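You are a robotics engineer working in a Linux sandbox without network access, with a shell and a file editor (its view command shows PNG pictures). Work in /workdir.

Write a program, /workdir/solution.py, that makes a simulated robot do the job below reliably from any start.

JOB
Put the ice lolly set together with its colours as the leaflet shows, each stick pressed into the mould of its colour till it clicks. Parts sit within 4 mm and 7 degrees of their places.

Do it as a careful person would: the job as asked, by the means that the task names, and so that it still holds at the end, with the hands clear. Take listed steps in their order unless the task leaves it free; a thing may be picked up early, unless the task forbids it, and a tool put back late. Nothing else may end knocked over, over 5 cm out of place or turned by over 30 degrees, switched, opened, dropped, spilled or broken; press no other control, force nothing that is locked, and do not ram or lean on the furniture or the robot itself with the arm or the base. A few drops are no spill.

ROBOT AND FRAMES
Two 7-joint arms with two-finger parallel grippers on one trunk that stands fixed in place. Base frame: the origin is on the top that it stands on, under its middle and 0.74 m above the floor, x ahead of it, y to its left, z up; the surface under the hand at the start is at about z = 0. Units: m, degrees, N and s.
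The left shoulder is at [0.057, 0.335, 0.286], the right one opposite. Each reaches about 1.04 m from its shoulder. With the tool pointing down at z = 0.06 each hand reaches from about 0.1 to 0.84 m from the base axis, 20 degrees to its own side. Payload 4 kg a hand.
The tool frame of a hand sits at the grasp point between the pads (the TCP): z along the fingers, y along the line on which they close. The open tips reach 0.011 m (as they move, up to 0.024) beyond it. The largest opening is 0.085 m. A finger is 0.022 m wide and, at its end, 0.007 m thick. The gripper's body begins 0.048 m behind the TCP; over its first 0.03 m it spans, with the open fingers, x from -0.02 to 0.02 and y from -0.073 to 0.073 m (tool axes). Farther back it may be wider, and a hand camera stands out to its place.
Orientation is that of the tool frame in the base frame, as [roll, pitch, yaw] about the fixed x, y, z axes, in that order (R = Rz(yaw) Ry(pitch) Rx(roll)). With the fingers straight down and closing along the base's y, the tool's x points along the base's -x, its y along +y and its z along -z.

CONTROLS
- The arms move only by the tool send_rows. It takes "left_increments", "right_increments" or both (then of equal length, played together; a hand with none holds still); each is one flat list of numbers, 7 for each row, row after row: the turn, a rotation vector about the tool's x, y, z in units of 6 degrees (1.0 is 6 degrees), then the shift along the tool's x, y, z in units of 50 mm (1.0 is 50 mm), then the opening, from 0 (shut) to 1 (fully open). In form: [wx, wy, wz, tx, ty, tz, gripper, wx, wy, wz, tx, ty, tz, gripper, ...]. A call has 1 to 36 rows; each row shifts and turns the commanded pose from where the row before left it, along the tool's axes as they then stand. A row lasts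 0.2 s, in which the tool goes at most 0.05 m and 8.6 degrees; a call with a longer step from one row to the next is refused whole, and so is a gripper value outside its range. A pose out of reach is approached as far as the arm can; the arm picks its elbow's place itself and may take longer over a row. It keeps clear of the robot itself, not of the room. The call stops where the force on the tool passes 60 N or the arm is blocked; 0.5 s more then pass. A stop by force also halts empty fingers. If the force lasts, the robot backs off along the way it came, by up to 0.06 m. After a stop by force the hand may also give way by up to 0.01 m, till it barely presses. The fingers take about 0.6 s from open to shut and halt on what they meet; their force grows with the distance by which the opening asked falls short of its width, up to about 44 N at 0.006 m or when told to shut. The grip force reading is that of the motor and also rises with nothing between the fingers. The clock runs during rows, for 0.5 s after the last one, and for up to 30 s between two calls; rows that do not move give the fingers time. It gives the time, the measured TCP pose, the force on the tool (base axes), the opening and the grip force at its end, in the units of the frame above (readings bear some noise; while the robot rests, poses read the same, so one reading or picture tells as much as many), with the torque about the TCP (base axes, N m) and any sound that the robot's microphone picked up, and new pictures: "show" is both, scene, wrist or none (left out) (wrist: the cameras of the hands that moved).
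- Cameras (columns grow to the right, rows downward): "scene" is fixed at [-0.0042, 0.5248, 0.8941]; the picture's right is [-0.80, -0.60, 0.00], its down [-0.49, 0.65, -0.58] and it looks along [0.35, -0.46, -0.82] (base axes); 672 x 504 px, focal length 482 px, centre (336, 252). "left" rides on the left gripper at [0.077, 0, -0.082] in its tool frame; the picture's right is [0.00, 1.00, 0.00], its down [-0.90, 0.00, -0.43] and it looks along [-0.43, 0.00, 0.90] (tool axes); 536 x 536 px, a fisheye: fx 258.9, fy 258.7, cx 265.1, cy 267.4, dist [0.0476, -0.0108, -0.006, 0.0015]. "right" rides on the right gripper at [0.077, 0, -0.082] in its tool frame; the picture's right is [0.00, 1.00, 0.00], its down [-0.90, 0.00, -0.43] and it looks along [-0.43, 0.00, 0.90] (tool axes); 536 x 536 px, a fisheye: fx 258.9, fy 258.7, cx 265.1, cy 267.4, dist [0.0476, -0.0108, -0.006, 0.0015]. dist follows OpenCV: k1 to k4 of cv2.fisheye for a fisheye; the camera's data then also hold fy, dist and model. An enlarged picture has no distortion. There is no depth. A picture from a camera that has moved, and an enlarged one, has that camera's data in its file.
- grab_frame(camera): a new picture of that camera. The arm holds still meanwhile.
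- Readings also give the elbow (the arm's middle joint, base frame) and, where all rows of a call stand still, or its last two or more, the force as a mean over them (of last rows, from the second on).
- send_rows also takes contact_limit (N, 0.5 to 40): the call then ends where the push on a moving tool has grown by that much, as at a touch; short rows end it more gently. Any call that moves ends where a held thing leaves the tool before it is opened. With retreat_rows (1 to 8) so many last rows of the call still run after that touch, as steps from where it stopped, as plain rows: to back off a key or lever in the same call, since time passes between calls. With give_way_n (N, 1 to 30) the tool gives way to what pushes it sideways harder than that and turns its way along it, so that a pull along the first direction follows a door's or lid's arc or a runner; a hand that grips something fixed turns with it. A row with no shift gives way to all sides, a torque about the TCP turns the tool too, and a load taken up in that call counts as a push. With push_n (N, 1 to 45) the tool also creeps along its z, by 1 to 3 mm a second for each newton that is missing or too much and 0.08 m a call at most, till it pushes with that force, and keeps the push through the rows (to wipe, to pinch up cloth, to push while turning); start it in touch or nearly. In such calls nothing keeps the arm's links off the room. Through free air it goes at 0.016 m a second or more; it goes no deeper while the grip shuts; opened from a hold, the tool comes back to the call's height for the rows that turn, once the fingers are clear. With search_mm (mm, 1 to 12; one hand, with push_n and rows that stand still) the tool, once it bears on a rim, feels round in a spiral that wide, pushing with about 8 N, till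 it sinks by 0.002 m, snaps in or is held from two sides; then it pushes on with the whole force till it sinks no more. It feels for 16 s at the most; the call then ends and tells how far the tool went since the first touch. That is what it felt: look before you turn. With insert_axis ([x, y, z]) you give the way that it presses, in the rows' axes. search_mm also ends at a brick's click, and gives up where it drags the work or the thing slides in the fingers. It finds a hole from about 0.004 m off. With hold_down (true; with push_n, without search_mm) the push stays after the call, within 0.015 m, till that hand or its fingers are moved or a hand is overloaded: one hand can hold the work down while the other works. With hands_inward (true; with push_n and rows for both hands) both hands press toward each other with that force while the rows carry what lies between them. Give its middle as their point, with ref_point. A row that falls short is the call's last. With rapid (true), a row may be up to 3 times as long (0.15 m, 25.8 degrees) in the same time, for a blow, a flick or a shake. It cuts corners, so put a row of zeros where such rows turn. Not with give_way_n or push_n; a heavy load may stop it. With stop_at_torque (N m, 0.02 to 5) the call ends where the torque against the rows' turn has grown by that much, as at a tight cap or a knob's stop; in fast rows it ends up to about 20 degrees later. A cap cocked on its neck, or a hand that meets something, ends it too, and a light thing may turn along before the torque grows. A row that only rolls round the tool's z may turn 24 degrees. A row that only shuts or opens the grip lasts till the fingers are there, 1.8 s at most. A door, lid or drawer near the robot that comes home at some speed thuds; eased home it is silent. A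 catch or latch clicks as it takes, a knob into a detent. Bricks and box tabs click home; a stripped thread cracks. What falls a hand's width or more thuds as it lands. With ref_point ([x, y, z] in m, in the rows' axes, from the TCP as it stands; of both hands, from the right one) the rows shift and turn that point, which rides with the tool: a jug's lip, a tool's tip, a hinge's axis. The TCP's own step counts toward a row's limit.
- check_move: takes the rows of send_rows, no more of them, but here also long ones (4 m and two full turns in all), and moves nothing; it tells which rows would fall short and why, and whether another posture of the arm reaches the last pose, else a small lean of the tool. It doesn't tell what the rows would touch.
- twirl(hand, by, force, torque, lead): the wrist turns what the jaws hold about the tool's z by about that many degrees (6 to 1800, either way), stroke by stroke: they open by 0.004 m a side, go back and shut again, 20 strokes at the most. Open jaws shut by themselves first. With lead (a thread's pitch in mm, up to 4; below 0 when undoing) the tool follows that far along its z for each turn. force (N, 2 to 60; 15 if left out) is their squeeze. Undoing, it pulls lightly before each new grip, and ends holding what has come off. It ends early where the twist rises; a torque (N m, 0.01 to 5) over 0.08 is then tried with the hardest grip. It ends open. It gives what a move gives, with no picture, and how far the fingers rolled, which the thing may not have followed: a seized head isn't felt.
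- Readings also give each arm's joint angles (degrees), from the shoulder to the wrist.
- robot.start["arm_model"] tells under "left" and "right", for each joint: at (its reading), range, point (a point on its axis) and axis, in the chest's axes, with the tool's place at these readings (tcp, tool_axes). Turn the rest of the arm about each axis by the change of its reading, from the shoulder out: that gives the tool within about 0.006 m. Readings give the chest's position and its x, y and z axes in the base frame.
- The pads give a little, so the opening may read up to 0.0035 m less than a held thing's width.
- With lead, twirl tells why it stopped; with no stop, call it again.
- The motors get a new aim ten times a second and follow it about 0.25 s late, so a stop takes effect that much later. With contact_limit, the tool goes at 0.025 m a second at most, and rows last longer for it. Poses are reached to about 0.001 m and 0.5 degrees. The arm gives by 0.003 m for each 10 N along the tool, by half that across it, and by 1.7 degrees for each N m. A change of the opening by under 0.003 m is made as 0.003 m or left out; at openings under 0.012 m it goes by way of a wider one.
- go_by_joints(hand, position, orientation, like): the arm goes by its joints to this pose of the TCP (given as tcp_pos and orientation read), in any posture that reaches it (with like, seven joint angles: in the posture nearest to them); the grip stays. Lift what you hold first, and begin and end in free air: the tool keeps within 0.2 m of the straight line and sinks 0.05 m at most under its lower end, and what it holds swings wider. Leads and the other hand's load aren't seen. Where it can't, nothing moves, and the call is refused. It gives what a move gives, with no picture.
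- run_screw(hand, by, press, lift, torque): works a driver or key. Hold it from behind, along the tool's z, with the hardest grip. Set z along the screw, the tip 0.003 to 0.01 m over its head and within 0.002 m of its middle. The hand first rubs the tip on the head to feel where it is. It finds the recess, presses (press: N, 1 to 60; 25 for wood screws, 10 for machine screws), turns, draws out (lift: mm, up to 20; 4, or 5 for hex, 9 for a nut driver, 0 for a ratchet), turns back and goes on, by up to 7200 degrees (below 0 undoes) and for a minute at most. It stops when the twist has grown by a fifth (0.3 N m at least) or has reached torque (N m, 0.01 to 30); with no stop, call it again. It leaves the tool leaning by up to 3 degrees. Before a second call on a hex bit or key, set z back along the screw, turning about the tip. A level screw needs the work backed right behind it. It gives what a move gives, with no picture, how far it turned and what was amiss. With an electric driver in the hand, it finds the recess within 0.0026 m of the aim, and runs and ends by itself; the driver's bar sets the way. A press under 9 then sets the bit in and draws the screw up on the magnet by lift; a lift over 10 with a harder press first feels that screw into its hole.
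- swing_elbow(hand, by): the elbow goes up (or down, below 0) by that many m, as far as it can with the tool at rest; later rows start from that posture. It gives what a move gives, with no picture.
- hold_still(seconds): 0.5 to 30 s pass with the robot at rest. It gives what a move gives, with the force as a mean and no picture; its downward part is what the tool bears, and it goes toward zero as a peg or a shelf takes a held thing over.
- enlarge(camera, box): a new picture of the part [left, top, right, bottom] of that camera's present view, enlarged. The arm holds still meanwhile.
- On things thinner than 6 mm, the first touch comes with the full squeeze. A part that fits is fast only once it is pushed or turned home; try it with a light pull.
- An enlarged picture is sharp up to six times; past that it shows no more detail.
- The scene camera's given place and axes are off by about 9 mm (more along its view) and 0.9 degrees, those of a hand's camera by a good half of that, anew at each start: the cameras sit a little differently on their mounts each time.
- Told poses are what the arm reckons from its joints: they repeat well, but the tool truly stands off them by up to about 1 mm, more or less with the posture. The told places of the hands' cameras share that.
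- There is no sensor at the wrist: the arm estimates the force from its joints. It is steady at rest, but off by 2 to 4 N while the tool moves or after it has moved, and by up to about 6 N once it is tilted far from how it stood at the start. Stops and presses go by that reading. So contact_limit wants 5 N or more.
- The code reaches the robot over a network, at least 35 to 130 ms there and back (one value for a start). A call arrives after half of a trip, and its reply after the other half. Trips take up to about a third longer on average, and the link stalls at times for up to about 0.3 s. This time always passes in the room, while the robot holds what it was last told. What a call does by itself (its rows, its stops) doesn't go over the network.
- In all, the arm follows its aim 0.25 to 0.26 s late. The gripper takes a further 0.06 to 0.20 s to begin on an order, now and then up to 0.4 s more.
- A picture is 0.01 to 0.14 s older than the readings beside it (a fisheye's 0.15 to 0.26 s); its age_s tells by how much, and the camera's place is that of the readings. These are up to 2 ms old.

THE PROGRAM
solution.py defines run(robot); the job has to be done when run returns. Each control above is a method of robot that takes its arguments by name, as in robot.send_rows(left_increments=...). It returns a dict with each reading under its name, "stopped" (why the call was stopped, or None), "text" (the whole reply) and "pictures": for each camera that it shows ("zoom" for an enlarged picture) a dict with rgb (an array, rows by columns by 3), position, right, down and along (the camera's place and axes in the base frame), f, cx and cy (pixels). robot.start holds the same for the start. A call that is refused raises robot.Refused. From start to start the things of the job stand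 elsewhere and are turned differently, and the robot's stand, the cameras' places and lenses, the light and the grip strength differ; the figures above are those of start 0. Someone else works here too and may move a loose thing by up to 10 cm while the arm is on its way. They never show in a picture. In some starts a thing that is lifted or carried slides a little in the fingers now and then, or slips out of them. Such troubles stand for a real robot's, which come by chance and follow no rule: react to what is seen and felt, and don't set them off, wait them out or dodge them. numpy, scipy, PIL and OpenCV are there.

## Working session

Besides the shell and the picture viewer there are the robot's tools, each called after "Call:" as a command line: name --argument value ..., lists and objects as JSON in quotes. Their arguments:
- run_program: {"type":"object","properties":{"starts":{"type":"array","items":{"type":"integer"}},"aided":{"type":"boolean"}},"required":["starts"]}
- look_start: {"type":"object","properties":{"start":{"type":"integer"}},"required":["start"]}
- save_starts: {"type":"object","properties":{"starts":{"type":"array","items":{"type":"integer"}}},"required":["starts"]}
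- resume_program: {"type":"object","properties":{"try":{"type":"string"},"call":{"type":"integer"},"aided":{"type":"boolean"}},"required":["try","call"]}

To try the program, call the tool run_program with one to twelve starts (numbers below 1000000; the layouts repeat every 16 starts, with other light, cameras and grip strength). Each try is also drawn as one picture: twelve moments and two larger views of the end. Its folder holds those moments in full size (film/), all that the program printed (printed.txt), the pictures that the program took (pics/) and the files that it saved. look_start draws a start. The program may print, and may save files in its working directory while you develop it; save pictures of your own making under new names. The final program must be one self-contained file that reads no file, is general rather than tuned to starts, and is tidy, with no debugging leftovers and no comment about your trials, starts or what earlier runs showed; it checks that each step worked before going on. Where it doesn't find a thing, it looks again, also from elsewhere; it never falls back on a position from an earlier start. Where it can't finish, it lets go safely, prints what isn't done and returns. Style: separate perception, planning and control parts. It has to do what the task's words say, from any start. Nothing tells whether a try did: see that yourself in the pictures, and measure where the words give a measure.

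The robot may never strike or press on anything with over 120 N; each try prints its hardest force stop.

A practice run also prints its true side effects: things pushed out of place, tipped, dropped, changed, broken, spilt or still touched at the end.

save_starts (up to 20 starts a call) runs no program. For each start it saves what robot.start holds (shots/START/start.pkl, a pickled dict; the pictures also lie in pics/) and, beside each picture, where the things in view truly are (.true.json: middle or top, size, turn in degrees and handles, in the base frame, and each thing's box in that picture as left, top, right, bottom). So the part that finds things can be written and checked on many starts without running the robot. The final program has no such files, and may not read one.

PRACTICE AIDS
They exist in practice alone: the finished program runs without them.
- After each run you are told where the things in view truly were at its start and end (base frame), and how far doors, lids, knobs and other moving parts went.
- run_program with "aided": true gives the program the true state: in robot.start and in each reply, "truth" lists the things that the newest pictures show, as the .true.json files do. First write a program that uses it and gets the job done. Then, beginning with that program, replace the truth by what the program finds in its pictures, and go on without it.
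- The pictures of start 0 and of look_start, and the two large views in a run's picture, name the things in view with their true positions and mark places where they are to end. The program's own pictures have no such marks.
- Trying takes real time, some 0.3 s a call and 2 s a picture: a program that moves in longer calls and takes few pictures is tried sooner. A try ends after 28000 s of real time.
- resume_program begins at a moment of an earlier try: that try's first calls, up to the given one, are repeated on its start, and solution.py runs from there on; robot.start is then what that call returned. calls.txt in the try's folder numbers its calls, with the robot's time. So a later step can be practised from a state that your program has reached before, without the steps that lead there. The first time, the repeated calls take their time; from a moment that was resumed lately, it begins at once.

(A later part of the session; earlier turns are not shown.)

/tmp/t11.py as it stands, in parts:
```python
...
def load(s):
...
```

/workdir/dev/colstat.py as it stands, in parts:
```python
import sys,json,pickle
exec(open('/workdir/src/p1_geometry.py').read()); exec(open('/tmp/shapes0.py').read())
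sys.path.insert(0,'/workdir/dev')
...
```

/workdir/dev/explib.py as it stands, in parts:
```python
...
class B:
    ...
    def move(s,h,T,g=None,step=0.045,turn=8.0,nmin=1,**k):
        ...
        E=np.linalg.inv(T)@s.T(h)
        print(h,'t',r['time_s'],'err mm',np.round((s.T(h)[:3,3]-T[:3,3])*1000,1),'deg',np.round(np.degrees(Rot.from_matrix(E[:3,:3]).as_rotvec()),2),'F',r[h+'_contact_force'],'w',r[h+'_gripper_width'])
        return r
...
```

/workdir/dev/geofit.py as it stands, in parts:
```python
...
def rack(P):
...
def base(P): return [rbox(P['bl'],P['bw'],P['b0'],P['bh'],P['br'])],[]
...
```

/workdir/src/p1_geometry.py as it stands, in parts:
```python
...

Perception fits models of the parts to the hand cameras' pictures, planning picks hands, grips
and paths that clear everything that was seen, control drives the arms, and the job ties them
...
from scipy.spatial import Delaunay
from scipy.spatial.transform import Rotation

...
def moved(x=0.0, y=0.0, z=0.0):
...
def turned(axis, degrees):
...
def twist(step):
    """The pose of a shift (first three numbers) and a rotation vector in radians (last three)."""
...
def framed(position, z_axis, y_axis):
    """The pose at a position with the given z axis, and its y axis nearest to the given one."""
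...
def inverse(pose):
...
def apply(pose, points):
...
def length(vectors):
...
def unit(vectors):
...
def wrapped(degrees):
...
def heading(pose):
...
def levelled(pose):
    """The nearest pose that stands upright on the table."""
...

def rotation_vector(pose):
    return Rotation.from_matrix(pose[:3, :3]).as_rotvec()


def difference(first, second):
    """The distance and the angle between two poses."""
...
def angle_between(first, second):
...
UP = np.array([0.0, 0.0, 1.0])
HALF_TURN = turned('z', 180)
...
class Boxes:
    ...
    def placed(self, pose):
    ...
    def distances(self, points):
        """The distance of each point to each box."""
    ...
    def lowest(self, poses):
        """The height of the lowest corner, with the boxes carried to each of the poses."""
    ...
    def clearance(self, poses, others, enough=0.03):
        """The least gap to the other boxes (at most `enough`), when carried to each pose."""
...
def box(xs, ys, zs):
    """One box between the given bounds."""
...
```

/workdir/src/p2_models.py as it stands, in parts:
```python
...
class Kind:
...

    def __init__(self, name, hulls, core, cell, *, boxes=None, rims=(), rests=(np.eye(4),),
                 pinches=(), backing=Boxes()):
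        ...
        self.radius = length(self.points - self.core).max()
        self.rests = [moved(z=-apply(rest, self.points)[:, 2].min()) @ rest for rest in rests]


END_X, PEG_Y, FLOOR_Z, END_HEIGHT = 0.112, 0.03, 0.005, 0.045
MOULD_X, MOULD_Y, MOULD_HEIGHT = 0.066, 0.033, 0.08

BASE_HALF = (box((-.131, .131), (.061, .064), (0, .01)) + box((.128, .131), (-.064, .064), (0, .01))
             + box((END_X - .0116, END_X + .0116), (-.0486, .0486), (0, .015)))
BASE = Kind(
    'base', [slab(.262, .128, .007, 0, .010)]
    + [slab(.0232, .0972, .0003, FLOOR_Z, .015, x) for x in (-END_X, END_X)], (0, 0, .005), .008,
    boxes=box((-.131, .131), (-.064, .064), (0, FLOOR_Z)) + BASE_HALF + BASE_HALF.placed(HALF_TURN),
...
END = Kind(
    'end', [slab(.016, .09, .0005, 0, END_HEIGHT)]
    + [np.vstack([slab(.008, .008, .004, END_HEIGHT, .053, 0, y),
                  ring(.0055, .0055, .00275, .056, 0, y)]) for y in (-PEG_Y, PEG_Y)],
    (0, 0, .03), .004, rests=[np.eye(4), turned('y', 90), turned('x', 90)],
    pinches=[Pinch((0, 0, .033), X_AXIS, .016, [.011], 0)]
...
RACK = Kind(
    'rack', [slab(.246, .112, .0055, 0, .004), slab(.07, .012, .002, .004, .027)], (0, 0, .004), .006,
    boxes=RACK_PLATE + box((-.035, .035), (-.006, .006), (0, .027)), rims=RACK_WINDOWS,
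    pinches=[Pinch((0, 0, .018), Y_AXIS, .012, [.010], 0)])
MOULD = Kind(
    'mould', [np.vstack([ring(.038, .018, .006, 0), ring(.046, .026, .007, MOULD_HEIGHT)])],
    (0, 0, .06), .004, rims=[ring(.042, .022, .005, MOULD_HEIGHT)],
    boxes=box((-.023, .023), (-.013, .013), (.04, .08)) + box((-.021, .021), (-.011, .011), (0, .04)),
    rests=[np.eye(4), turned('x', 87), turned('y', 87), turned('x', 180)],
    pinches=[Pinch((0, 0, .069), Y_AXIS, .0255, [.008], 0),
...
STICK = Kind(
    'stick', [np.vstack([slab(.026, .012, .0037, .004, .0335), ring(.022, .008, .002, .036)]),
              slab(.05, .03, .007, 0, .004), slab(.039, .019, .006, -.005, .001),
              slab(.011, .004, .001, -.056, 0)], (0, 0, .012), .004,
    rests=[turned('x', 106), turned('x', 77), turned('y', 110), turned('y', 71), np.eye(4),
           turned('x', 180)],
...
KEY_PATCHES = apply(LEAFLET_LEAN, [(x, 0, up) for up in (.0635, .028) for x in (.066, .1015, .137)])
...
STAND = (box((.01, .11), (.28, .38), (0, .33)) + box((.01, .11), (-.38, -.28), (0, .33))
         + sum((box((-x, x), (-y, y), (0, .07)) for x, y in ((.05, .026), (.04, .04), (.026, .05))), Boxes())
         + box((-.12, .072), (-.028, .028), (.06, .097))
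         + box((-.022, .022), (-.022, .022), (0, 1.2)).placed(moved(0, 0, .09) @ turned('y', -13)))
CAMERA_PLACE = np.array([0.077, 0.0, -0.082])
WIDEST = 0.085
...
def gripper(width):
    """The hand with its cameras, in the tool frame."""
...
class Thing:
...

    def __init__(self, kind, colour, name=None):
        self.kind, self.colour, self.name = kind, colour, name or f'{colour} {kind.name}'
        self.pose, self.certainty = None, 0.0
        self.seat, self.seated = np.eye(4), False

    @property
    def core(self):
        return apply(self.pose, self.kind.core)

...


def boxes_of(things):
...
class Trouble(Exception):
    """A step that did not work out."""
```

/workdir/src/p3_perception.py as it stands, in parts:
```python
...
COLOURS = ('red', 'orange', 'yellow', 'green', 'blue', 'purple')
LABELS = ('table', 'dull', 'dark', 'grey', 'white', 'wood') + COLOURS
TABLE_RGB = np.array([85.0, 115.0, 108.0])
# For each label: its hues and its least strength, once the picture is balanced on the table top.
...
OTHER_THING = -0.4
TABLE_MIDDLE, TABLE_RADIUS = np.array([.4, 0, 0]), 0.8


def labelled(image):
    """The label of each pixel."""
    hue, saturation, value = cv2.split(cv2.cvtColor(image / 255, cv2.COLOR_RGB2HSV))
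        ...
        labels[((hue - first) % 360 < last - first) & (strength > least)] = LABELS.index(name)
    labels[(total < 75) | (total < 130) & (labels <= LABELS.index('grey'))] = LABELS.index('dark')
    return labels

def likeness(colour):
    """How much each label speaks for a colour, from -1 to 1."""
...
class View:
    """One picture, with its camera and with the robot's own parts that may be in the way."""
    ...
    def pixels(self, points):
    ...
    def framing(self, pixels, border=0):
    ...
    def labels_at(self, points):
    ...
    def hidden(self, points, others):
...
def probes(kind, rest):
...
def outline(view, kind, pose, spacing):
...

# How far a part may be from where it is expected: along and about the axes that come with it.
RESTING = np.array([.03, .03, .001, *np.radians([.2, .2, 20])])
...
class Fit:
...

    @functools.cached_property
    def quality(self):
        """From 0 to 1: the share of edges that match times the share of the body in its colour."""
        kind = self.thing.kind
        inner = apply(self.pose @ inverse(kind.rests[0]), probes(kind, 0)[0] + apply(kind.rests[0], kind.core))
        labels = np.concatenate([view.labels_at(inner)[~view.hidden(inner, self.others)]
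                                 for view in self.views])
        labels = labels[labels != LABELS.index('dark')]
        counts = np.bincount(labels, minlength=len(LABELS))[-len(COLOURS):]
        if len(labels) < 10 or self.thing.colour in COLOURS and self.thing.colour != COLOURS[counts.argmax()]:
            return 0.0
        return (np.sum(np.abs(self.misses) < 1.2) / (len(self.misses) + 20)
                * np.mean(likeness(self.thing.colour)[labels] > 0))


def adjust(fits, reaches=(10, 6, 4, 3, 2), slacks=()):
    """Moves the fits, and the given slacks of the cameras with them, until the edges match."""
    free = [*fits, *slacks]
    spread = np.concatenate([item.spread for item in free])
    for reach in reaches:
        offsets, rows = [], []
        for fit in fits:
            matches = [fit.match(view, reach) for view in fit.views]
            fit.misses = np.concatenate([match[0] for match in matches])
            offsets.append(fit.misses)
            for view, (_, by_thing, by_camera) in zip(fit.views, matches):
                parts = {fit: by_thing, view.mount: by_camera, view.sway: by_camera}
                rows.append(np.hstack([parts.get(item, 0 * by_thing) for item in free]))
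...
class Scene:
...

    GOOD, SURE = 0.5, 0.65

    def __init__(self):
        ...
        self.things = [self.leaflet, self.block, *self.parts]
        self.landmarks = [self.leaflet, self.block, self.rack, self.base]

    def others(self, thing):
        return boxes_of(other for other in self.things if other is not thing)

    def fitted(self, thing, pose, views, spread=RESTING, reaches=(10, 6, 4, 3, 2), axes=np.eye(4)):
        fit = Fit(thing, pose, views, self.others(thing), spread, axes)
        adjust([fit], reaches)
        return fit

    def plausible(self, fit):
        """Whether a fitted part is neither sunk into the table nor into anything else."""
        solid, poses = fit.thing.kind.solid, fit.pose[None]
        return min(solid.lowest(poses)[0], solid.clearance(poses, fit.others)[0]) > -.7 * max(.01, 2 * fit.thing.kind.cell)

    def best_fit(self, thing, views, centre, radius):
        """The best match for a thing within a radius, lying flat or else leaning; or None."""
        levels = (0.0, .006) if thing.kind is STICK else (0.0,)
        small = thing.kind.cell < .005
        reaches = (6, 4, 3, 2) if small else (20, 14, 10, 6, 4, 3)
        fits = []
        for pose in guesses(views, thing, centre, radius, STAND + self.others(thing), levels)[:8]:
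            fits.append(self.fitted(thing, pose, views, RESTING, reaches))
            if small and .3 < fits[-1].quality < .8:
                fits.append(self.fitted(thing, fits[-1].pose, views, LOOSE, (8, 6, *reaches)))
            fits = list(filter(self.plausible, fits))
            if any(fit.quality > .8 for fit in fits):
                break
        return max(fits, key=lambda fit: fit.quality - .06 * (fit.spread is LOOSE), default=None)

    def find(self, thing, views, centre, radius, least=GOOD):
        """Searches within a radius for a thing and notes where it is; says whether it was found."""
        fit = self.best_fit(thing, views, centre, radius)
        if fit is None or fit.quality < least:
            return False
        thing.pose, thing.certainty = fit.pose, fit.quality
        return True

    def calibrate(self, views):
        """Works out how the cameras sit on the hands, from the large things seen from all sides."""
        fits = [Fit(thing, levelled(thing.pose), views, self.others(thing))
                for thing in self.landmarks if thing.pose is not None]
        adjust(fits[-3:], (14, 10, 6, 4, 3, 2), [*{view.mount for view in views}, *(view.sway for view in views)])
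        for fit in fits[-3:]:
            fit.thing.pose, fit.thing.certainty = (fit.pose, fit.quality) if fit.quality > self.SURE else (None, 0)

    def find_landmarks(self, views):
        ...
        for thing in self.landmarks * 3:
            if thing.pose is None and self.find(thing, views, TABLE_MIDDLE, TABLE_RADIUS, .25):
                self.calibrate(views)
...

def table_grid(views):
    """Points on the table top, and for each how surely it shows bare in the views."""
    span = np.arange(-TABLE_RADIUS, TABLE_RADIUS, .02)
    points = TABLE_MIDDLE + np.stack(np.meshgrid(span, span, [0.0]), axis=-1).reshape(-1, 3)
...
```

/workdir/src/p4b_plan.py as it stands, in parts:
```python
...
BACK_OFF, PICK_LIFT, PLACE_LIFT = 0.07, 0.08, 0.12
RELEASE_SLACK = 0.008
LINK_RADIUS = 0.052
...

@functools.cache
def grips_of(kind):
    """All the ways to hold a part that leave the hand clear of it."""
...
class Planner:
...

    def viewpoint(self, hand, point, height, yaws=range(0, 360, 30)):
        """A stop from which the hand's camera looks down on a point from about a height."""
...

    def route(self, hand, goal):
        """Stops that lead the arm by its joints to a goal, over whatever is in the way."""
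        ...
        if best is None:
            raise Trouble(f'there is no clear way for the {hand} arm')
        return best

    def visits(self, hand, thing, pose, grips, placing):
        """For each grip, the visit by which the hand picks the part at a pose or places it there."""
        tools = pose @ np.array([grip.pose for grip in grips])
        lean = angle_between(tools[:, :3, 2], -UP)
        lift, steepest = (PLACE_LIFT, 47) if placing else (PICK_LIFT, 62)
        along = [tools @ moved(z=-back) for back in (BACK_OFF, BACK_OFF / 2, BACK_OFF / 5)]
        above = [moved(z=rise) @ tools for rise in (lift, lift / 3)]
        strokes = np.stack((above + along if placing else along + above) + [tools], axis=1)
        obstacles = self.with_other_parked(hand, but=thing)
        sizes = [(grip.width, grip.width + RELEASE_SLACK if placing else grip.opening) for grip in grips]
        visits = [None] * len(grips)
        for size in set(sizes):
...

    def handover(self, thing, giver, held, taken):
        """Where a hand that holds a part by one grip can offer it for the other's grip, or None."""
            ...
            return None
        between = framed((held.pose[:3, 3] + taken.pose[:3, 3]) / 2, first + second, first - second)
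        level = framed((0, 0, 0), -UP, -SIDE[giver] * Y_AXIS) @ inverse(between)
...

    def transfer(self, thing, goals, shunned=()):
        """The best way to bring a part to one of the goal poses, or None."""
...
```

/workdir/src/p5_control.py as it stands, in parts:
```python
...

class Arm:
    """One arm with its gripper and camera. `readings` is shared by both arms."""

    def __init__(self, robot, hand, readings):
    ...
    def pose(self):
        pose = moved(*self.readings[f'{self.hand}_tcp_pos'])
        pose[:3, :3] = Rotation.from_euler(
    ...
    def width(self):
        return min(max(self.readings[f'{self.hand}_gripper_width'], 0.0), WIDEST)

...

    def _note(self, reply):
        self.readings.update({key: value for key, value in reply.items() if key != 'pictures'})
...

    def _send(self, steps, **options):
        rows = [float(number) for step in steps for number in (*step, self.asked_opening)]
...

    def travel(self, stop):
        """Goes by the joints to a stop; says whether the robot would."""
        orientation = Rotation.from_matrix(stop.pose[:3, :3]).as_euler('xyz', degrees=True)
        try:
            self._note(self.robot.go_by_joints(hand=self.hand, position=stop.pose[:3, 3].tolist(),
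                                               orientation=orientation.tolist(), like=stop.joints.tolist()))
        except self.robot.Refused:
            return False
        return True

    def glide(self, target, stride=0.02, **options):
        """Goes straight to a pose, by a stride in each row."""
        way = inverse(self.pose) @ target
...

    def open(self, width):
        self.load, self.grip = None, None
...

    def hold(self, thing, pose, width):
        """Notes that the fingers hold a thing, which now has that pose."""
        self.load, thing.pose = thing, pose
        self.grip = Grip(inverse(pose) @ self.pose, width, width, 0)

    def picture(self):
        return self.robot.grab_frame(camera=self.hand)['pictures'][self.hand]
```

View /workdir/view/a.png

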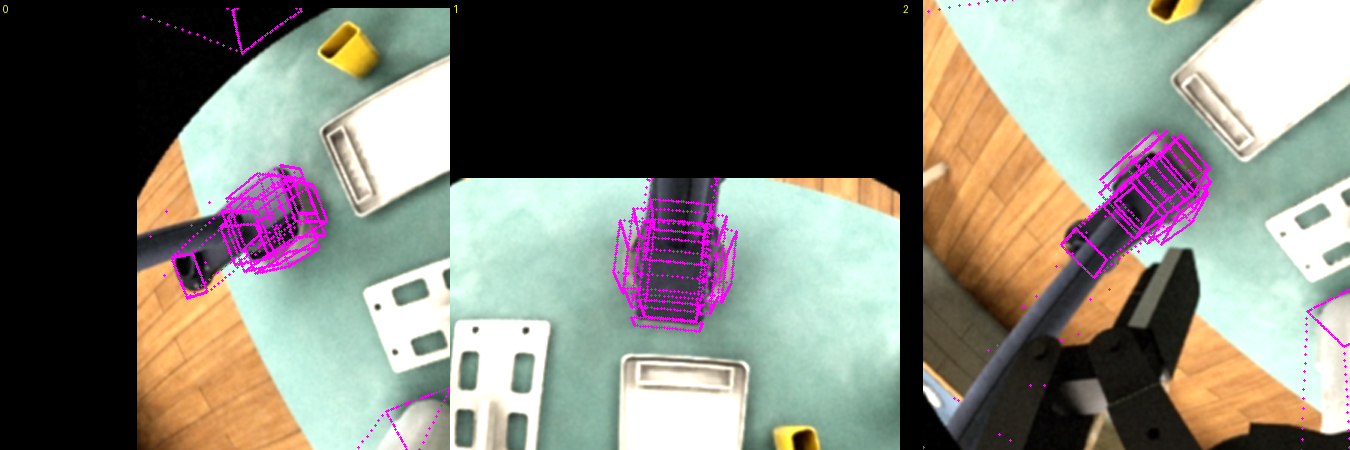

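```bash
cd /workdir; python - <<'E'
p='src/p3_perception.py';s=open(p).read()
a=s.index("# How far a part may be from where");b=s.index("    @property\n    def pose(self):\n        return self.pivot")
s=s[:a]+'''# How far a part may be from where it is expected: along and about the axes of the fit's pivot.
RESTING = np.array([.03, .03, .001, *np.radians([.2, .2, 20])])
LOOSE = np.array([.03, .03, .01, *np.radians([10, 10, 20])])
SEATED = np.array([.002, .002, .001, *np.radians([1, 1, 2])])
PINCHED = np.array([.003, .001, .003, *np.radians([1, 5, 1])])
ASKEW = np.array([.003, .001, .003, *np.radians([10, 5, 2])])


class Fit:
    """A thing's pose while and after its edges are matched with views."""

    def __init__(self, thing, pose, views, others, spread=RESTING, pivot=None):
        self.thing, self.views, self.others, self.spread = thing, views, others, spread
        self.pivot = moved(*apply(pose, thing.kind.core)) if pivot is None else pivot
        self.from_pivot = inverse(self.pivot) @ pose
        self.shift = np.zeros(6)
        self.misses = np.zeros(0)

'''+s[b:]
a=s.index("    def others(self, thing):");b=s.index("    def calibrate(")
s=s[:a]+'''    def others(self, thing):
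        return boxes_of(other for other in self.things if other is not thing)

    @property
    def anchor(self):
        """The part by which the half-built stand is best seen."""
        return self.rack if self.rack.seated else self.base

    def note(self, thing, pose):
        """Notes where a thing is; the whole stand goes with its anchor."""
        if thing.seated and thing is self.anchor:
            self.base.pose = nearest_twin(levelled(pose), self.base_side)
            for part in self.parts:
                if part.seated:
                    part.pose = self.base.pose @ part.seat
            self.base_side = self.base.pose
        else:
            thing.pose = pose
        thing.lost = False

    def fitted(self, thing, pose, views, spread=RESTING, reaches=(10, 6, 4, 3, 2), pivot=None):
        fit = Fit(thing, pose, views, self.others(thing), spread, pivot)
        adjust([fit], reaches)
        return fit

    def refit(self, thing, views):
        """The best match for a thing close to where it was last seen."""
        rest = thing.pose if thing.seated else thing.kind.at_rest(thing.pose)
        fits = [self.fitted(thing, rest, views, RESTING, (14, 10, 6, 4, 3, 2))] if rest is not None else []
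        if not thing.seated and not any(fit.quality > .75 for fit in fits):
            fits.append(self.fitted(thing, thing.pose, views, LOOSE / 3, (14, 10, 6, 4, 3, 2)))
        return max(fits, key=Fit.merit)

    def held_fit(self, thing, tool, views, spread):
        """The best match for a part between the fingers, where it may have swung or slid."""
        fits = []
        for swing, slide in itertools.product((0, -12, 12, -25, 25, -45, 45, -70, 70), (0, .006)):
            pose = tool @ turned('y', swing) @ moved(z=slide) @ inverse(tool) @ thing.pose
            fits.append(self.fitted(thing, pose, views, spread, (16, 12, 8, 6, 4, 3, 2), tool))
            if fits[-1].quality > self.SURE:
                break
        return max(fits, key=Fit.merit)

    def plausible(self, fit):
        """Whether a fitted part is neither sunk into the table nor into anything else."""
        solid, poses = fit.thing.kind.solid, fit.pose[None]
        return min(solid.lowest(poses)[0], solid.clearance(poses, fit.others)[0]) > -1.7 * fit.thing.kind.cell

    def best_fit(self, thing, views, centre=TABLE_MIDDLE, radius=TABLE_RADIUS, anywhere=False):
        """The best match for a thing within a radius, lying flat or else leaning; or None."""
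        levels = ((thing.seat[2, 3],) if thing.seated else ANY_LEVELS if anywhere
                  else (0.0, IN_BLOCK_LEVEL) if thing.kind is STICK else (0.0,))
        small = thing.kind.cell < .005
        reaches = (6, 4, 3, 2) if small else (20, 14, 10, 6, 4, 3)
        fits = []
        for pose in guesses(views, thing, centre, radius, STAND + self.others(thing), levels)[:8 + 12 * anywhere]:
            fits.append(self.fitted(thing, pose, views, RESTING, (10, *reaches)))
            if (small or anywhere) and .2 < fits[-1].quality < .8:
                fits.append(self.fitted(thing, fits[-1].pose, views, LOOSE, (10, 8, *reaches)))
            fits = list(filter(self.plausible, fits))
            if any(fit.quality > .8 for fit in fits):
                break
        return max(fits, key=Fit.merit, default=None)

    def find(self, thing, views, least, **where):
        """Searches for a thing and notes where it is; says whether it was found."""
        fit = self.best_fit(thing, views, **where)
        if fit and fit.quality > least:
            self.note(thing, fit.pose)
        return bool(fit and fit.quality > least)

    def absent(self, things, view):
        """Those of the things that the view should show plainly, but doesn't."""
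        near = [thing for thing in things if thing.pose is not None and length(thing.core - view.pose[:3, 3]) < .35]
        fits = [self.fitted(thing, thing.pose, [view], RESTING, (8, 5, 3, 2)) for thing in near]
        return [fit.thing for fit in fits if len(fit.misses) > 40 and fit.shown > .5 and fit.quality < .25]

'''+s[b:]
s=s.replace("""            fit.thing.pose, fit.thing.certainty = (fit.pose, fit.quality) if fit.quality > self.SURE else (None, 0)
""","""            fit.thing.pose, fit.thing.lost = (fit.pose, False) if fit.quality > self.SURE else (None, True)
""")
s=s.replace("if thing.pose is None and self.find(thing, views, TABLE_MIDDLE, TABLE_RADIUS, .25):","if thing.lost and self.find(thing, views, .25):")
s=s.replace("""        self.landmarks = [""","""        self.base_side = None
        self.landmarks = [""")
s=s.replace("""TABLE_MIDDLE, TABLE_RADIUS = np.array([.4, 0, 0]), 0.8
""","""TABLE_MIDDLE, TABLE_RADIUS = np.array([.4, 0, 0]), 0.8
# The heights on which a part may have come to rest: table, draining hole, board, rack or block.
IN_BLOCK_LEVEL = 0.006
ANY_LEVELS = (0.0, IN_BLOCK_LEVEL, .016, .03, .056)
""")
a=s.index("    @functools.cached_property\n    def quality");b=s.index("def adjust(")
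s=s[:a]+'''    @functools.cached_property
    def body_labels(self):
        """For points throughout the thing and for each view, the label there; 'dark' if hidden."""
        kind = self.thing.kind
        inner = apply(self.pose @ inverse(kind.rests[0]), probes(kind, 0)[0] + apply(kind.rests[0], kind.core))
        return np.concatenate([np.where(view.hidden(inner, self.others), DARK, view.labels_at(inner))
                               for view in self.views])

    @property
    def shown(self):
        return np.mean(self.body_labels != DARK)

    @functools.cached_property
    def quality(self):
        """From 0 to 1: the share of edges that match times the share of the body in its colour."""
        labels, colour = self.body_labels[self.body_labels != DARK], self.thing.colour
        commonest = COLOURS[np.bincount(labels, minlength=len(LABELS))[-len(COLOURS):].argmax()]
        if len(labels) < 10 or colour in COLOURS and colour != commonest:
            return 0.0
        return np.sum(np.abs(self.misses) < 1.2) / (len(self.misses) + 20) * np.mean(likeness(colour)[labels] > 0)

    def merit(self):
        """The quality, less a little where the thing was free to lean."""
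        return self.quality - .06 * (self.spread[2] > RESTING[2])


'''+s[b:]
s=s.replace("LABELS.index('dark')","DARK")
s=s.replace("TABLE_RGB =","DARK = LABELS.index('dark')\nTABLE_RGB =",1)
open(p,'w').write(s)

p='src/p1_geometry.py';s=open(p).read()
s=s.replace('''def rotation_vector(''','''def nearest_twin(pose, other):
    """The pose of a symmetric part, or the same half a turn round, whichever is nearer to another."""
    return pose if pose[:3, 0] @ other[:3, 0] >= 0 else pose @ HALF_TURN


def rotation_vector(''')
open(p,'w').write(s)

p='src/p2_models.py';s=open(p).read()
s=s.replace("""        self.pose, self.certainty = None, 0.0
""","""        self.pose, self.lost = None, True
""")
s=s.replace("""        self.rests = [moved(z=-apply(rest, self.points)[:, 2].min()) @ rest for rest in rests]
""",'''        self.rests = [moved(z=-apply(rest, self.points)[:, 2].min()) @ rest for rest in rests]

    def at_rest(self, pose):
        """The way of lying on the table that a pose is close to, or None."""
        for rest in (rest @ twin for rest in self.rests for twin in (np.eye(4), HALF_TURN)):
            lying = turned('z', heading(pose @ inverse(rest))) @ rest
            offset = apply(pose, self.core) - apply(lying, self.core)
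            if angle_between(pose[2, :3], rest[2, :3]) < 7 and abs(offset[2]) < .0045:
                return moved(*offset[:2]) @ lying
        return None
''')
open(p,'w').write(s)

p='src/p4b_plan.py';s=open(p).read()
a=s.index("    def viewpoint(");b=s.index("    def route(")
s=s[:a]+'''    def viewpoint(self, hand, point, height, shunned=()):
        """A stop from which the hand's camera sees a point from about a height, away from some places."""
        poses, extra = [], []
        toward = unit((self.linkages[hand].shoulder - point) * [1, 1, 0])
        for yaw, rise, nearer, aside, lean in itertools.product(
                range(0, 360, 45), (0, .07, .14), (-.08, 0, .08, .16, .24), (-.08, 0, .08), (0, .5)):
            eye = point * [1, 1, 0] + (height + rise) * UP + nearer * toward + aside * np.cross(UP, toward)
            pose = twist([*eye, *lean * np.cross(UP, toward)]) @ pointing_down((0, 0, 0), yaw) @ moved(*-CAMERA_PLACE)
            askance = angle_between(point - eye, pose[:3, :3] @ [-.2, 0, 1])
            if askance < 35 and all(length((eye - place)[:2]) > .09 for place in shunned):
                poses.append(pose)
                extra.append(12 * length(eye - point) + askance / 40 + lean)
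        return self.best_stop(hand, poses, np.array(extra)) if poses else None

'''+s[b:]
s=s.replace("""            raise Trouble(f'there is no clear way for the {hand} arm')
        return best
""","""            raise Trouble(f'there is no clear way for the {hand} arm')
        return [stop for leg in zip([ends[0], *best], best) for stop in self.straightened(hand, *leg)]

    def straightened(self, hand, first, last):
        \"\"\"The end of a leg, after as many stops along it as keep each piece fairly straight.\"\"\"
        joints = np.linspace(first.joints, last.joints, 9)
        tools = self.linkages[hand].forward(joints)[2]
        places = tools[:, :3, 3]
        if (length(places - np.linspace(places[0], places[-1], 9)).max() < .15
                and places[:, 2].min() > places[[0, -1], 2].min() - .035):
            return [last]
        middle = Stop(tools[4], joints[4])
        return self.straightened(hand, first, middle) + self.straightened(hand, middle, last)
""")
s=s.rstrip('\n')+'''

    def free_places(self, thing, table):
        """Poses in which a part could be laid aside on bare table, in reach of both hands."""
        points, bare = table
        room = np.minimum(self.obstacles(but=thing).distances(points).min(1),
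                          cdist(points, points[bare < .3]).min(1, initial=1.0) + .02)
        merit = np.minimum(room, .1) - .1 * length(points - [.35, 0, 0]) - .04 * length(points - thing.core)
        places = []
        for _ in range(3):
            places.append(points[merit.argmax()])
            merit[length(points - places[-1]) < .1] = -np.inf
        rest = thing.kind.rests[0]
        return [moved(*place) @ turned('z', yaw) @ rest @ twin for place in places
                for yaw in range(0, 360, 90) for twin in (np.eye(4), HALF_TURN)]
'''
open(p,'w').write(s)
p='src/p1_geometry.py';s=open(p).read()
s=s.replace("from scipy.spatial.transform","from scipy.spatial.distance import cdist\nfrom scipy.spatial.transform")
open(p,'w').write(s)

p='src/p5_control.py';s=open(p).read()
a=s.index("    def _note(");b=s.index("    def _send(")
s=s[:a]+'''    def grips(self, width):
        """Whether the shut fingers stand as far apart as a thing of that width holds them."""
        return max(.0015, width - .006) < self.width < width + .006

    def _note(self, reply):
        self.readings.update({key: value for key, value in reply.items() if key != 'pictures'})
        if self.load:
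            self.load.pose = self.pose @ inverse(self.grip.pose)
            if self.width < max(.0015, self.grip.width - .008):
                dropped, self.load, self.grip = self.load, None, None
                dropped.lost = True
                raise Trouble(f'the {dropped.name} slipped out of the {self.hand} hand')
        return reply

'''+s[b:]
a=s.index("    def travel(");b=s.index("    def glide(")
s=s[:a]+'''    def travel(self, stop):
        """Goes by the joints to a stop."""
        orientation = Rotation.from_matrix(stop.pose[:3, :3]).as_euler('xyz', degrees=True)
        try:
            self._note(self.robot.go_by_joints(hand=self.hand, position=stop.pose[:3, 3].tolist(),
                                               orientation=orientation.tolist(), like=stop.joints.tolist()))
        except self.robot.Refused as refusal:
            raise Trouble(f'the {self.hand} arm refuses a way: {refusal}') from refusal
        if difference(self.pose, stop.pose)[0] > .02:
            raise Trouble(f'the {self.hand} arm was stopped on its way')

'''+s[b:]
s=s.replace('''    def open(self, width):''','''    def feel(self, target, force=TOUCH, stride=.004):
        """Glides slowly to a pose, but only till the hand meets a force."""
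        return self.glide(target, stride, contact_limit=force)

    def wriggle(self, force):
        """Presses straight down while feeling round for the way in."""
        return self._send([np.zeros(6)] * 2, push_n=force, search_mm=4, insert_axis=(-self.pose[2, :3]).tolist())

    def open(self, width):''')
s=s.replace('''

class Arm:''','''
TOUCH = 6.0


class Arm:''')
s=s.replace('''    def hold(self, thing, pose, width):
        """Notes that the fingers hold a thing, which now has that pose."""
        self.load, thing.pose = thing, pose
        self.grip = Grip(inverse(pose) @ self.pose, width, width, 0)
''','''    def hold(self, thing, pose):
        """Notes that the fingers hold a thing, which now has that pose."""
        self.load, thing.pose = thing, pose
        self.grip = Grip(inverse(pose) @ self.pose, self.width, self.width, 0)
''')
s=s.rstrip('\n')+'''


class Body:
    """Both arms, each moved along planned ways."""

    def __init__(self, robot, things):
        readings = dict(robot.start)
        self.arms = {hand: Arm(robot, hand, readings) for hand in SIDE}
        self.planner = Planner(robot.start, self.arms, things)

    def go(self, arm, stop):
        if difference(arm.pose, stop.pose)[0] > .002 or np.abs(arm.joints - stop.joints).max() > 10:
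            for waypoint in self.planner.route(arm.hand, stop):
                arm.travel(waypoint)

    def park(self, arm):
        self.go(arm, self.planner.parking[arm.hand])

    def go_alone(self, arm, stop):
        self.park(self.arms[OTHER[arm.hand]])
        self.go(arm, stop)

    def view(self, arm, picture=None):
        blockers = STAND + gripper(arm.width).placed(arm.pose) + self.planner.arm_boxes(OTHER[arm.hand])
        return View(picture or arm.picture(), arm.mount, blockers)
'''
open(p,'w').write(s)
E
cat > src/p6_job.py <<'E'


# ======================================================================================
# The job
# ======================================================================================

# From where the left hand first looks round, and its wrist's roll there; the right one mirrors it.
LOOKOUTS = ((.47, .24, .37, 120), (.45, -.02, .37, 40), (.25, .22, .36, -40), (.22, -.02, .33, -120))
# How far above its seat each kind of part first meets what takes it.
ENTRIES = {END: .010, RACK: .011, MOULD: .049, STICK: .056}


class Scout:
    """Moves the hands' cameras about to find things."""

    def __init__(self, body, scene):
        self.body, self.scene, self.planner = body, scene, body.planner
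        self.table = None

    def look_round(self, start):
        """Views of the whole table from high above."""
        body = self.body
        views = [body.view(arm, start['pictures'][hand]) for hand, arm in body.arms.items()]
        for arm in body.arms.values():
            arm.glide(moved(z=max(LOOKOUTS[0][2] - arm.pose[2, 3], 0)) @ arm.pose, .04)
        self.planner.choose_parking(0)
        for hand in ('right', 'left'):
            arm = body.arms[hand]
            for x, y, z, roll in LOOKOUTS:
                place = np.array([x, SIDE[hand] * y, z])
                way = place - self.planner.linkages[hand].shoulder
                yaw = math.degrees(math.atan2(way[1], way[0])) + 180 - SIDE[hand] * roll
                stop = self.planner.best_stop(hand, [pointing_down(place, yaw)])
                if stop:
                    body.go_alone(arm, stop)
                    views.append(body.view(arm))
            body.park(arm)
            views.append(body.view(arm))
        return views

    def look_at(self, point, height=.2, count=2):
        """Views of a point from several sides, by whichever hand is better placed."""
        views = []
        for hand in sorted(SIDE, key=lambda hand: (self.body.arms[hand].load is not None,
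                                                   length(point - self.body.arms[hand].pose[:3, 3]))):
            while len(views) < count:
                stop = self.planner.viewpoint(hand, point, height, [view.pose[:3, 3] for view in views])
                if stop is None:
                    break
                arm = self.body.arms[hand]
                if arm.load is None and arm.width < WIDEST - .005:
                    self.body.go_alone(arm, stop)
                    arm.open(WIDEST)
                self.body.go_alone(arm, stop)
                views.append(self.body.view(arm))
        return views

    def survey(self, start):
        """Finds everything; returns the colours of the six places as the leaflet shows them."""
        scene = self.scene
        views = self.look_round(start)
        scene.find_landmarks(views)
        self.table = table_grid(views)
        for thing in scene.landmarks:
            if thing.lost:
                self.locate(thing, views)
        self.planner.choose_parking(60)
        for part in scene.parts:
            if part.lost:
                scene.find(part, views, scene.SURE)
        for part in scene.parts:
            if part.lost:
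                self.locate(part, views)
        for _ in range(3):
            order = scene.colour_order(views)
            if order:
                return order
            views = self.look_at(apply(scene.leaflet.pose, KEY_PATCHES.mean(0) - [0, .06, 0]))
        raise Trouble('the colours on the leaflet cannot be made out')

    def locate(self, thing, views):
        """Looks where a thing seems to be, else where least was seen; adds what it sees to the views."""
        scene, points = self.scene, self.table[0]
        remoteness = 1.0 if thing.pose is None else 1 + (length(points[:, :2] - thing.core[:2]) / .1) ** 2
        for gone in [part for part in scene.parts if part.seated] if thing.seated else [thing]:
            gone.pose = None
        tried = np.zeros(len(points))
        for attempt in range(14):
            fit = scene.best_fit(thing, views, anywhere=attempt > 1) if views else None
            spot = apply(fit.pose, thing.kind.core) if fit and fit.quality > .2 else None
            seen = spot is not None and exposure(views, spot[None], fit.others)[0]
            if spot is not None and fit.quality > (scene.GOOD if seen > 4 else scene.SURE) and seen > .6:
                scene.note(thing, fit.pose)
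                return
            if spot is None or seen > 8 or tried[length(points - spot).argmin()] > 1.5:
                boxes = scene.others(thing)
                covered = (STAND + boxes).distances(points + .01 * UP).min(1) < .012
                need = (exposure(views, points + .01 * UP, boxes) + .05 + 2 * tried) * remoteness
                spot = points[np.where(covered, np.inf, need).argmin()]
            tried += np.exp(-(length(points[:, :2] - spot[:2]) / .08) ** 2)
            views += self.look_at(spot, .24 if thing.kind.cell < .005 else .3)
        raise Trouble(f'the {thing.name} is nowhere to be seen')

    def find_lost(self):
        views = []
        for thing in self.scene.things:
            if thing.lost:
                self.locate(thing, views)

    def look(self, arm):
        """A view from where the hand is, in which all things nearby have to be where they were."""
        scene, view = self.scene, self.body.view(arm)
        loads = [other.load for other in self.body.arms.values()]
        absent = scene.absent([thing for thing in scene.things
                               if thing not in loads and (thing is scene.anchor or not thing.seated)], view)
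        for thing in absent:
            thing.lost = True
        if absent:
            raise Trouble(f'the {absent[0].name} is not where it was')
        return view


class Handler:
    """Picks parts up, passes them from hand to hand, and puts them in their places."""

    def __init__(self, body, scene, scout):
        self.body, self.scene, self.scout, self.planner = body, scene, scout, body.planner

    def close_in(self, arm, part, grip):
        """Takes the last step to a part and shuts the fingers on it; else backs off."""
        target = part.pose @ grip.pose
        arm.feel(target)
        if difference(arm.pose, target)[0] < .005:
            arm.shut()
            if arm.grips(grip.width):
                return
        arm.open(grip.opening)
        arm.glide(arm.pose @ moved(z=-BACK_OFF))
        raise Trouble(f'the {arm.hand} hand missed the {part.name}')

    def pick(self, part, visit):
        arm, grip, scene = self.body.arms[visit.hand], visit.grip, self.scene
        arm.open(grip.opening)
        self.body.go_alone(arm, visit.stop)
        views = []
        for back in (BACK_OFF / 2, BACK_OFF / 5):
            views.append(self.scout.look(arm))
            fit = scene.refit(part, views)
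            if fit.quality < scene.FAIR:
                part.lost = True
                raise Trouble(f'the {part.name} does not lie as it seemed')
            part.pose = fit.pose
            if not self.planner.visits(arm.hand, part, part.pose, [grip], False)[0]:
                raise Trouble(f'the {part.name} needs another grip')
            arm.settle(part.pose @ grip.pose @ moved(z=-back), .0006)
        self.close_in(arm, part, grip)
        arm.hold(part, part.pose)
        arm.glide(moved(z=PICK_LIFT) @ arm.pose, .015)

    def check_hold(self, arm, views, spread=PINCHED):
        """Sees how the part really sits in the fingers."""
        fit = self.scene.held_fit(arm.load, arm.pose, views, spread)
        if fit.quality < self.scene.FAIR:
            raise Trouble(f'it is unclear how the {arm.load.name} sits in the {arm.hand} hand')
        arm.hold(arm.load, fit.pose)

    def hand_over(self, part, handover):
        body, grip = self.body, handover.taking.grip
        taker, giver = body.arms[handover.taking.hand], body.arms[OTHER[handover.taking.hand]]
        body.go_alone(giver, handover.stop)
        taker.open(grip.opening)
        body.go(taker, handover.taking.stop)
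        views = [body.view(giver)]
        for back in (BACK_OFF / 2, BACK_OFF / 5):
            views.append(body.view(taker))
            self.check_hold(giver, views, ASKEW)
            if not self.planner.hands_fit(giver.grip, grip, .002):
                raise Trouble(f'the {part.name} has shifted in the {giver.hand} hand')
            taker.settle(part.pose @ grip.pose @ moved(z=-back), .0006)
        self.close_in(taker, part, grip)
        taker.hold(part, part.pose)
        giver.open(giver.width + .016)
        giver.glide(giver.pose @ moved(z=-BACK_OFF))

    def aim(self, arm, goal):
        """Looks at the held part and at its seat; returns the goal as it now appears."""
        scene, part, view = self.scene, arm.load, self.scout.look(arm)
        self.check_hold(arm, [view])
        fit = scene.refit(scene.anchor, [view])
        if fit.quality > scene.FAIR:
            scene.note(scene.anchor, fit.pose)
        seat = scene.base.pose @ part.seat
        if part.kind is STICK:
            mould = scene.moulds[part.colour]
            fit = scene.fitted(mould, mould.pose, [view], SEATED)
            if fit.quality > scene.FAIR:
                seat[:2, 3] = apply(fit.pose, MOULD_HEIGHT * UP)[:2]
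        goal = nearest_twin(seat, goal)
        if not self.planner.visits(arm.hand, part, goal, [arm.grip], True)[0]:
            raise Trouble(f'the {part.name} cannot go in as it is held')
        return goal

    def insert(self, arm, goal):
        """Lowers the held part into its seat; says whether it is home."""
        part = arm.load

        def gap():
            return part.pose[2, 3] - goal[2, 3]

        arm.feel(moved(z=-.004) @ goal @ arm.grip.pose)
        if gap() > (.004 if part.kind is not STICK else .012):
            arm.wriggle(10)
            arm.feel(moved(z=-.004 - gap()) @ arm.pose)
        if part.kind is not STICK:
            return gap() < .004
        return gap() < .012 and any('click' in arm.feel(moved(z=-.02) @ arm.pose, force, .002)['text']
                                    for force in (25, 38))

    def let_go(self, arm):
        arm.open(arm.width + RELEASE_SLACK)
        arm.glide(arm.pose @ moved(z=-BACK_OFF))

    def fit_in(self, part, visit):
        arm, goal, entry, scene = self.body.arms[visit.hand], visit.pose, ENTRIES[part.kind], self.scene
        self.body.go_alone(arm, visit.stop)
        for rise in (.025, .008, .003):
            goal = self.aim(arm, goal)
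            arm.settle(moved(z=entry + rise) @ goal @ arm.grip.pose)
        if not self.insert(arm, goal):
            arm.glide(moved(z=goal[2, 3] + PLACE_LIFT - part.pose[2, 3]) @ arm.pose, .01)
            raise Trouble(f'the {part.name} did not go home')
        self.let_go(arm)
        part.seated, part.pose = True, scene.base.pose @ part.seat
        if not scene.in_place(part, [self.body.view(arm)]):
            part.seated, part.lost = False, True
            raise Trouble(f'the {part.name} does not sit in its place')

    def lay_down(self, part, visit):
        arm = self.body.arms[visit.hand]
        self.body.go_alone(arm, visit.stop)
        self.check_hold(arm, [self.scout.look(arm)], ASKEW)
        arm.settle(moved(z=.012) @ visit.pose @ arm.grip.pose, .001)
        arm.feel(moved(z=-.002) @ visit.pose @ arm.grip.pose, stride=.002)
        self.let_go(arm)
        part.pose = visit.pose


class Job:
    """Builds the set in the leaflet's order."""

    def __init__(self, robot):
        self.robot, self.scene = robot, Scene()
        self.body = Body(robot, self.scene.things)
        self.planner = self.body.planner
        self.scout = Scout(self.body, self.scene)
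        self.handler = Handler(self.body, self.scene, self.scout)

    def bring(self, part, goals, put):
        """Works step by step, planning anew each time, till `put` has left the part at a goal."""
        shunned = []
        for _ in range(16):
            plan = None
            try:
                self.scout.find_lost()
                plan = self.planner.transfer(part, goals(), shunned)
                if plan is None:
                    return False
                if plan.picking:
                    self.handler.pick(part, plan.picking)
                elif plan.handover:
                    self.handler.hand_over(part, plan.handover)
                else:
                    put(part, plan.placing)
                    return True
            except Trouble as trouble:
                print(f'Trying again: {trouble}.')
                if plan and plan.picking:
                    shunned.append(plan.picking)
        raise Trouble(f'the {part.name} keeps going wrong')

    def set_aside(self, part):
        return self.bring(part, lambda: self.planner.free_places(part, self.scout.table), self.handler.lay_down)

    def install(self, part):
        scene = self.scene

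        def goals():
            return [scene.base.pose @ part.seat @ twin for twin in (np.eye(4), HALF_TURN)]

        for _ in range(4):
            for loose in scene.lying_on_stand():
                if loose is not part:
                    self.set_aside(loose)
            if self.bring(part, goals, self.handler.fit_in):
                return
            if not self.set_aside(part):
                break
        raise Trouble(f'there is no way to bring the {part.name} to its place')

    def build(self):
        sequence = self.scene.assign_seats(self.scout.survey(self.robot.start))
        for part in sequence:
            self.install(part)

    def finish(self):
        for arm in self.body.arms.values():
            self.body.park(arm)


def run(robot):
    job = Job(robot)
    try:
        job.build()
    except Trouble as trouble:
        print(f'Giving up: {trouble}.')
    job.finish()
    missing = [part.name for part in job.scene.parts if not part.seated]
    print(f'Not done: {", ".join(missing)}.' if missing else 'The set is put together.')
E
python - <<'E'
p='/workdir/src/p3_perception.py';s=open(p).read()
s=s.replace("    GOOD, SURE = 0.5, 0.65\n","    FAIR, GOOD, SURE = 0.35, 0.5, 0.65\n")
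s=s.replace('''

def table_grid(''','''
    def assign_seats(self, order):
        """Gives each part its seat, with the leaflet's back row away from the reader; returns them in order."""
        if not -135 < wrapped(heading(self.base.pose) - heading(self.leaflet.pose)) < 45:
            self.base.pose = self.base.pose @ HALF_TURN
        self.base_side, self.base.seated = self.base.pose, True
        self.ends.sort(key=lambda end: apply(inverse(self.base.pose), end.core)[0])
        for end, x in zip(self.ends, (-END_X, END_X)):
            end.seat = moved(x, 0, FLOOR_Z)
        self.rack.seat = moved(z=FLOOR_Z + END_HEIGHT)
        for colour, (y, x) in zip(order, itertools.product((MOULD_Y, -MOULD_Y), (-MOULD_X, 0, MOULD_X))):
            self.moulds[colour].seat = moved(x, y, FLOOR_Z)
            self.sticks[colour].seat = moved(x, y, FLOOR_Z + MOULD_HEIGHT)
        middles_first = [order[place] for place in (1, 0, 2, 4, 3, 5)]
        return [*self.ends, self.rack, *map(self.moulds.get, middles_first), *map(self.sticks.get, middles_first)]

    def lying_on_stand(self):
        """The loose parts that lie where the stand is to rise."""
        room = box((-.131, .131), (-.064, .064), (0, .15))
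        return [part for part in self.parts if not part.seated and not part.lost
                and room.clearance(self.base.pose[None], part.boxes())[0] < -.003]

    def in_place(self, part, views):
        """Whether the views show a part in its seat."""
        fit = self.fitted(part, part.pose, views, 2 * SEATED)
        distance = length(apply(fit.pose, part.kind.core) - part.core)
        return fit.quality > self.FAIR and distance < .004 and difference(fit.pose, part.pose)[1] < 6


def table_grid(''')
open(p,'w').write(s)
p='/workdir/src/p4b_plan.py';s=open(p).read()
a=s.index("    def handover(");b=s.index("        between = framed(")
s=s[:a]+'''    @staticmethod
    def hands_fit(held, taken, margin):
        """Whether one hand can come to its grip on a part, and the other then leave its own."""
        return (sweeping(taken.width, taken.opening).clearance(backing_off(taken), gripper(held.width).placed(held.pose)).min() > margin
                and sweeping(held.width, held.width + HANDOVER_SLACK).clearance(
                    backing_off(held), gripper(taken.width).placed(taken.pose)).min() > margin)

    def handover(self, thing, giver, held, taken):
        """Where a hand that holds a part by one grip can offer it for the other's grip, or None."""
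        taker, first, second = OTHER[giver], held.pose[:3, 2], taken.pose[:3, 2]
        if not 55 < angle_between(first, second) < 140 or not self.hands_fit(held, taken, .006):
            return None
        way_in, way_out = backing_off(taken)[::-1], backing_off(held)
        taking, giving = sweeping(taken.width, taken.opening), sweeping(held.width, held.width + HANDOVER_SLACK)
'''+s[b:]
s=s.replace("RELEASE_SLACK = 0.008","RELEASE_SLACK, HANDOVER_SLACK = 0.008, 0.016")
s=s.replace('''@functools.cache
def grips_of''','''def backing_off(grip):
    """The tool's poses in the part's frame as it leaves a grip."""
    return np.array([grip.pose @ moved(z=-back) for back in (0, BACK_OFF / 2, BACK_OFF)])


@functools.cache
def grips_of''')
open(p,'w').write(s)
p='/workdir/src/p6_job.py';s=open(p).read()
s=s.replace("giver.open(giver.width + .016)","giver.open(giver.width + HANDOVER_SLACK)")
open(p,'w').write(s)
E
cat > dev/dbg.py <<'E'


# ---- development harness ----
import pickle, time, traceback
_LOG = open('log.txt', 'w'); _T0 = time.time(); _N = [0]; _STATE = {}
np.set_printoptions(precision=1, suppress=True, linewidth=200)
def log(*a):
    print('%5.0f' % _STATE.get('t', 0), *a, file=_LOG, flush=True)
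def _ps(p):
    return '(%.1f %.1f %.1f|%.1f %.1f %.1f)' % (*(p[:3, 3] * 1e3), *Rotation.from_matrix(p[:3, :3]).as_euler('xyz', degrees=True))
def _draw(view, fits):
    im = np.clip(view.image, 0, 255).astype(np.uint8)
    im = cv2.resize(im, None, fx=2, fy=2, interpolation=cv2.INTER_CUBIC)
    for f in fits:
        p, w = outline(view, f.thing.kind, f.pose, 5)
        if len(p):
            for q, h in zip(view.pixels(p), view.hidden(p, f.others)):
                if view.framing(q): cv2.circle(im, tuple(int(z) for z in ((q + .5) * 2 - .5) * 16), 16, (0, 255, 255) if h else (255, 0, 255), -1, cv2.LINE_AA, 4)
    return im
class _Robot:
    def __init__(s, r): s.r, s.start, s.Refused, s.n = r, r.start, r.Refused, 0
    def __getattr__(s, name):
        def call(**k):
            try: rep = getattr(s.r, name)(**k)
            except s.r.Refused as e:
                log('  REFUSED', name, str(e)[:200]); raise
            s.n += 1; _STATE['t'] = rep.get('time_s', _STATE.get('t', 0))
            h = k.get('hand') or k.get('camera') or ('left' if 'left_increments' in k else 'right')
            opts = {a: b for a, b in k.items() if a in ('contact_limit', 'push_n', 'search_mm')}
            heard = [l for l in rep['text'].split('\n') if 'heard' in l]
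            if name != 'grab_frame' and (opts or heard or rep.get('stopped') or _STATE.get('all')):
                log('   #%d' % s.n, name[:4], h[0], opts, np.array(rep[h + '_tcp_pos']) * 1e3, 'F', np.array(rep[h + '_contact_force']), 'w%.1f' % (rep[h + '_gripper_width'] * 1e3), (rep.get('stopped') or '')[:110], *heard)
            if 'search_mm' in k: log('     ', rep['text'][:400].replace('\n', ' / '))
            _STATE['n'] = s.n
            return rep
        return call
def _wrap(cls, name, before=None, after=None):
    old = getattr(cls, name)
    def new(self, *a, **k):
        t = time.process_time()
        if before: before(self, *a, **k)
        r = old(self, *a, **k)
        if after: after(self, r, time.process_time() - t, *a, **k)
        return r
    setattr(cls, name, new)
def _view(self, v, dt, arm, picture=None):
    _N[0] += 1; v.no = _N[0]; v.fits = []; _STATE['views'].append(v)
    for w in _STATE['views'][:-3]:
        _flush(w)
    _STATE['views'] = _STATE['views'][-3:]
    pickle.dump(dict(told=v.told, focus=v.focus, centre=v.centre, distortion=v.distortion, mount=v.mount.shift, hand=arm.hand, tool=arm.pose, width=arm.width,
                     blockers=(v.blockers.poses, v.blockers.halves), image=cv2.imencode('.png', np.clip(v.image + .5, 0, 255).astype(np.uint8))[1], load=arm.load and arm.load.name,
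                     things={t.name: (t.pose, t.seated) for t in _STATE['scene'].things}, joints={h: a.joints for h, a in self.arms.items()}), _STATE['vf']); _STATE['vf'].flush()
def _flush(v):
    if v.fits: cv2.imwrite('v%03d.jpg' % v.no, _draw(v, v.fits)[..., ::-1], [1, 80])
def _fit(tag):
    def after(self, f, dt, *a, **k):
        if f is None: return log('  ', tag, a[0].name, 'none %.1fs' % dt)
        f.views[-1].fits.append(f)
        d = difference(f.pose, f.pivot @ f.from_pivot)
        log('  ', tag, f.thing.name, 'v%d' % f.views[-1].no, 'q%.2f n%d' % (f.quality, len(f.misses)), _ps(f.pose), 'shift', f.shift * [1e3, 1e3, 1e3, 57.3, 57.3, 57.3], '%.1fs' % dt if dt > .5 else '')
    return after
_STATE['views'] = []; _STATE['vf'] = open('views.pkl', 'wb')
_wrap(Body, 'view', after=_view)
_wrap(Scene, 'refit', after=_fit('refit')); _wrap(Scene, 'held_fit', after=_fit('held')); _wrap(Scene, 'best_fit', after=_fit('best'))
_old_fitted = Scene.fitted
def _fitted(self, thing, pose, views, spread=RESTING, *a):
    f = _old_fitted(self, thing, pose, views, spread, *a)
    if spread[0] in (SEATED[0], 2 * SEATED[0]): _fit('seated')(self, f, 0)
    if a and a[0] == (8, 5, 3, 2) and len(f.misses) > 40 and f.shown > .5 and f.quality < .4: _fit('DOUBT')(self, f, 0)
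    return f
Scene.fitted = _fitted
def _pinch(th, g):
    return min(range(len(th.kind.pinches)), key=lambda i: abs(th.kind.pinches[i].width - g.width) + length(g.pose[:3, 3] - th.kind.pinches[i].point) / 10)
def _vs(th, v):
    return v and '%s p%d lean%.0f pen%.0f' % (v.hand, _pinch(th, v.grip), angle_between((v.pose @ v.grip.pose)[:3, 2], -UP), v.grip.penalty)
_wrap(Planner, 'transfer', after=lambda s, p, dt, th, *a: log('PLAN #%d' % _STATE['n'], th.name, p and ('%.1f' % p.cost, _vs(th, p.picking), p.handover and _vs(th, p.handover.taking), _vs(th, p.placing)), '%.1fs' % dt))
_wrap(Scout, 'look_at', before=lambda s, p, *a, **k: log(' look_at', p * 1e3))
_wrap(Scout, 'locate', before=lambda s, t, *a, **k: log('LOCATE', t.name))
_wrap(Handler, 'insert', before=lambda s, arm, goal: log('  insert', _ps(arm.load.pose), 'goal', _ps(goal)), after=lambda s, r, dt, arm, goal: log('  inserted', r, (arm.load.pose[:3, 3] - goal[:3, 3]) * 1e3))
_wrap(Scene, 'calibrate', after=lambda s, r, dt, views: log('  calibrated', [m.shift * [1e3, 1e3, 1e3, 57.3, 57.3, 57.3] for m in {v.mount for v in views}]))
_print = print
def print(*a, **k):
    if not k: log('PRINT', *a)
    _print(*a, **k)
_run = run
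_wrap(Scene, '__init__', after=lambda s, *a: _STATE.update(scene=s))
def run(robot):
    try:
        _run(_Robot(robot))
    except Exception:
        log(traceback.format_exc()); _print(traceback.format_exc()[-600:])
    for v in _STATE['views']: _flush(v)
    log('END real %.0f cpu %.0f' % (time.time() - _T0, time.process_time()))
E
python dev/build.py dbg; python -c "import solution" ; rm -f log.txt views.pkl
```

```text
1787 lines
```

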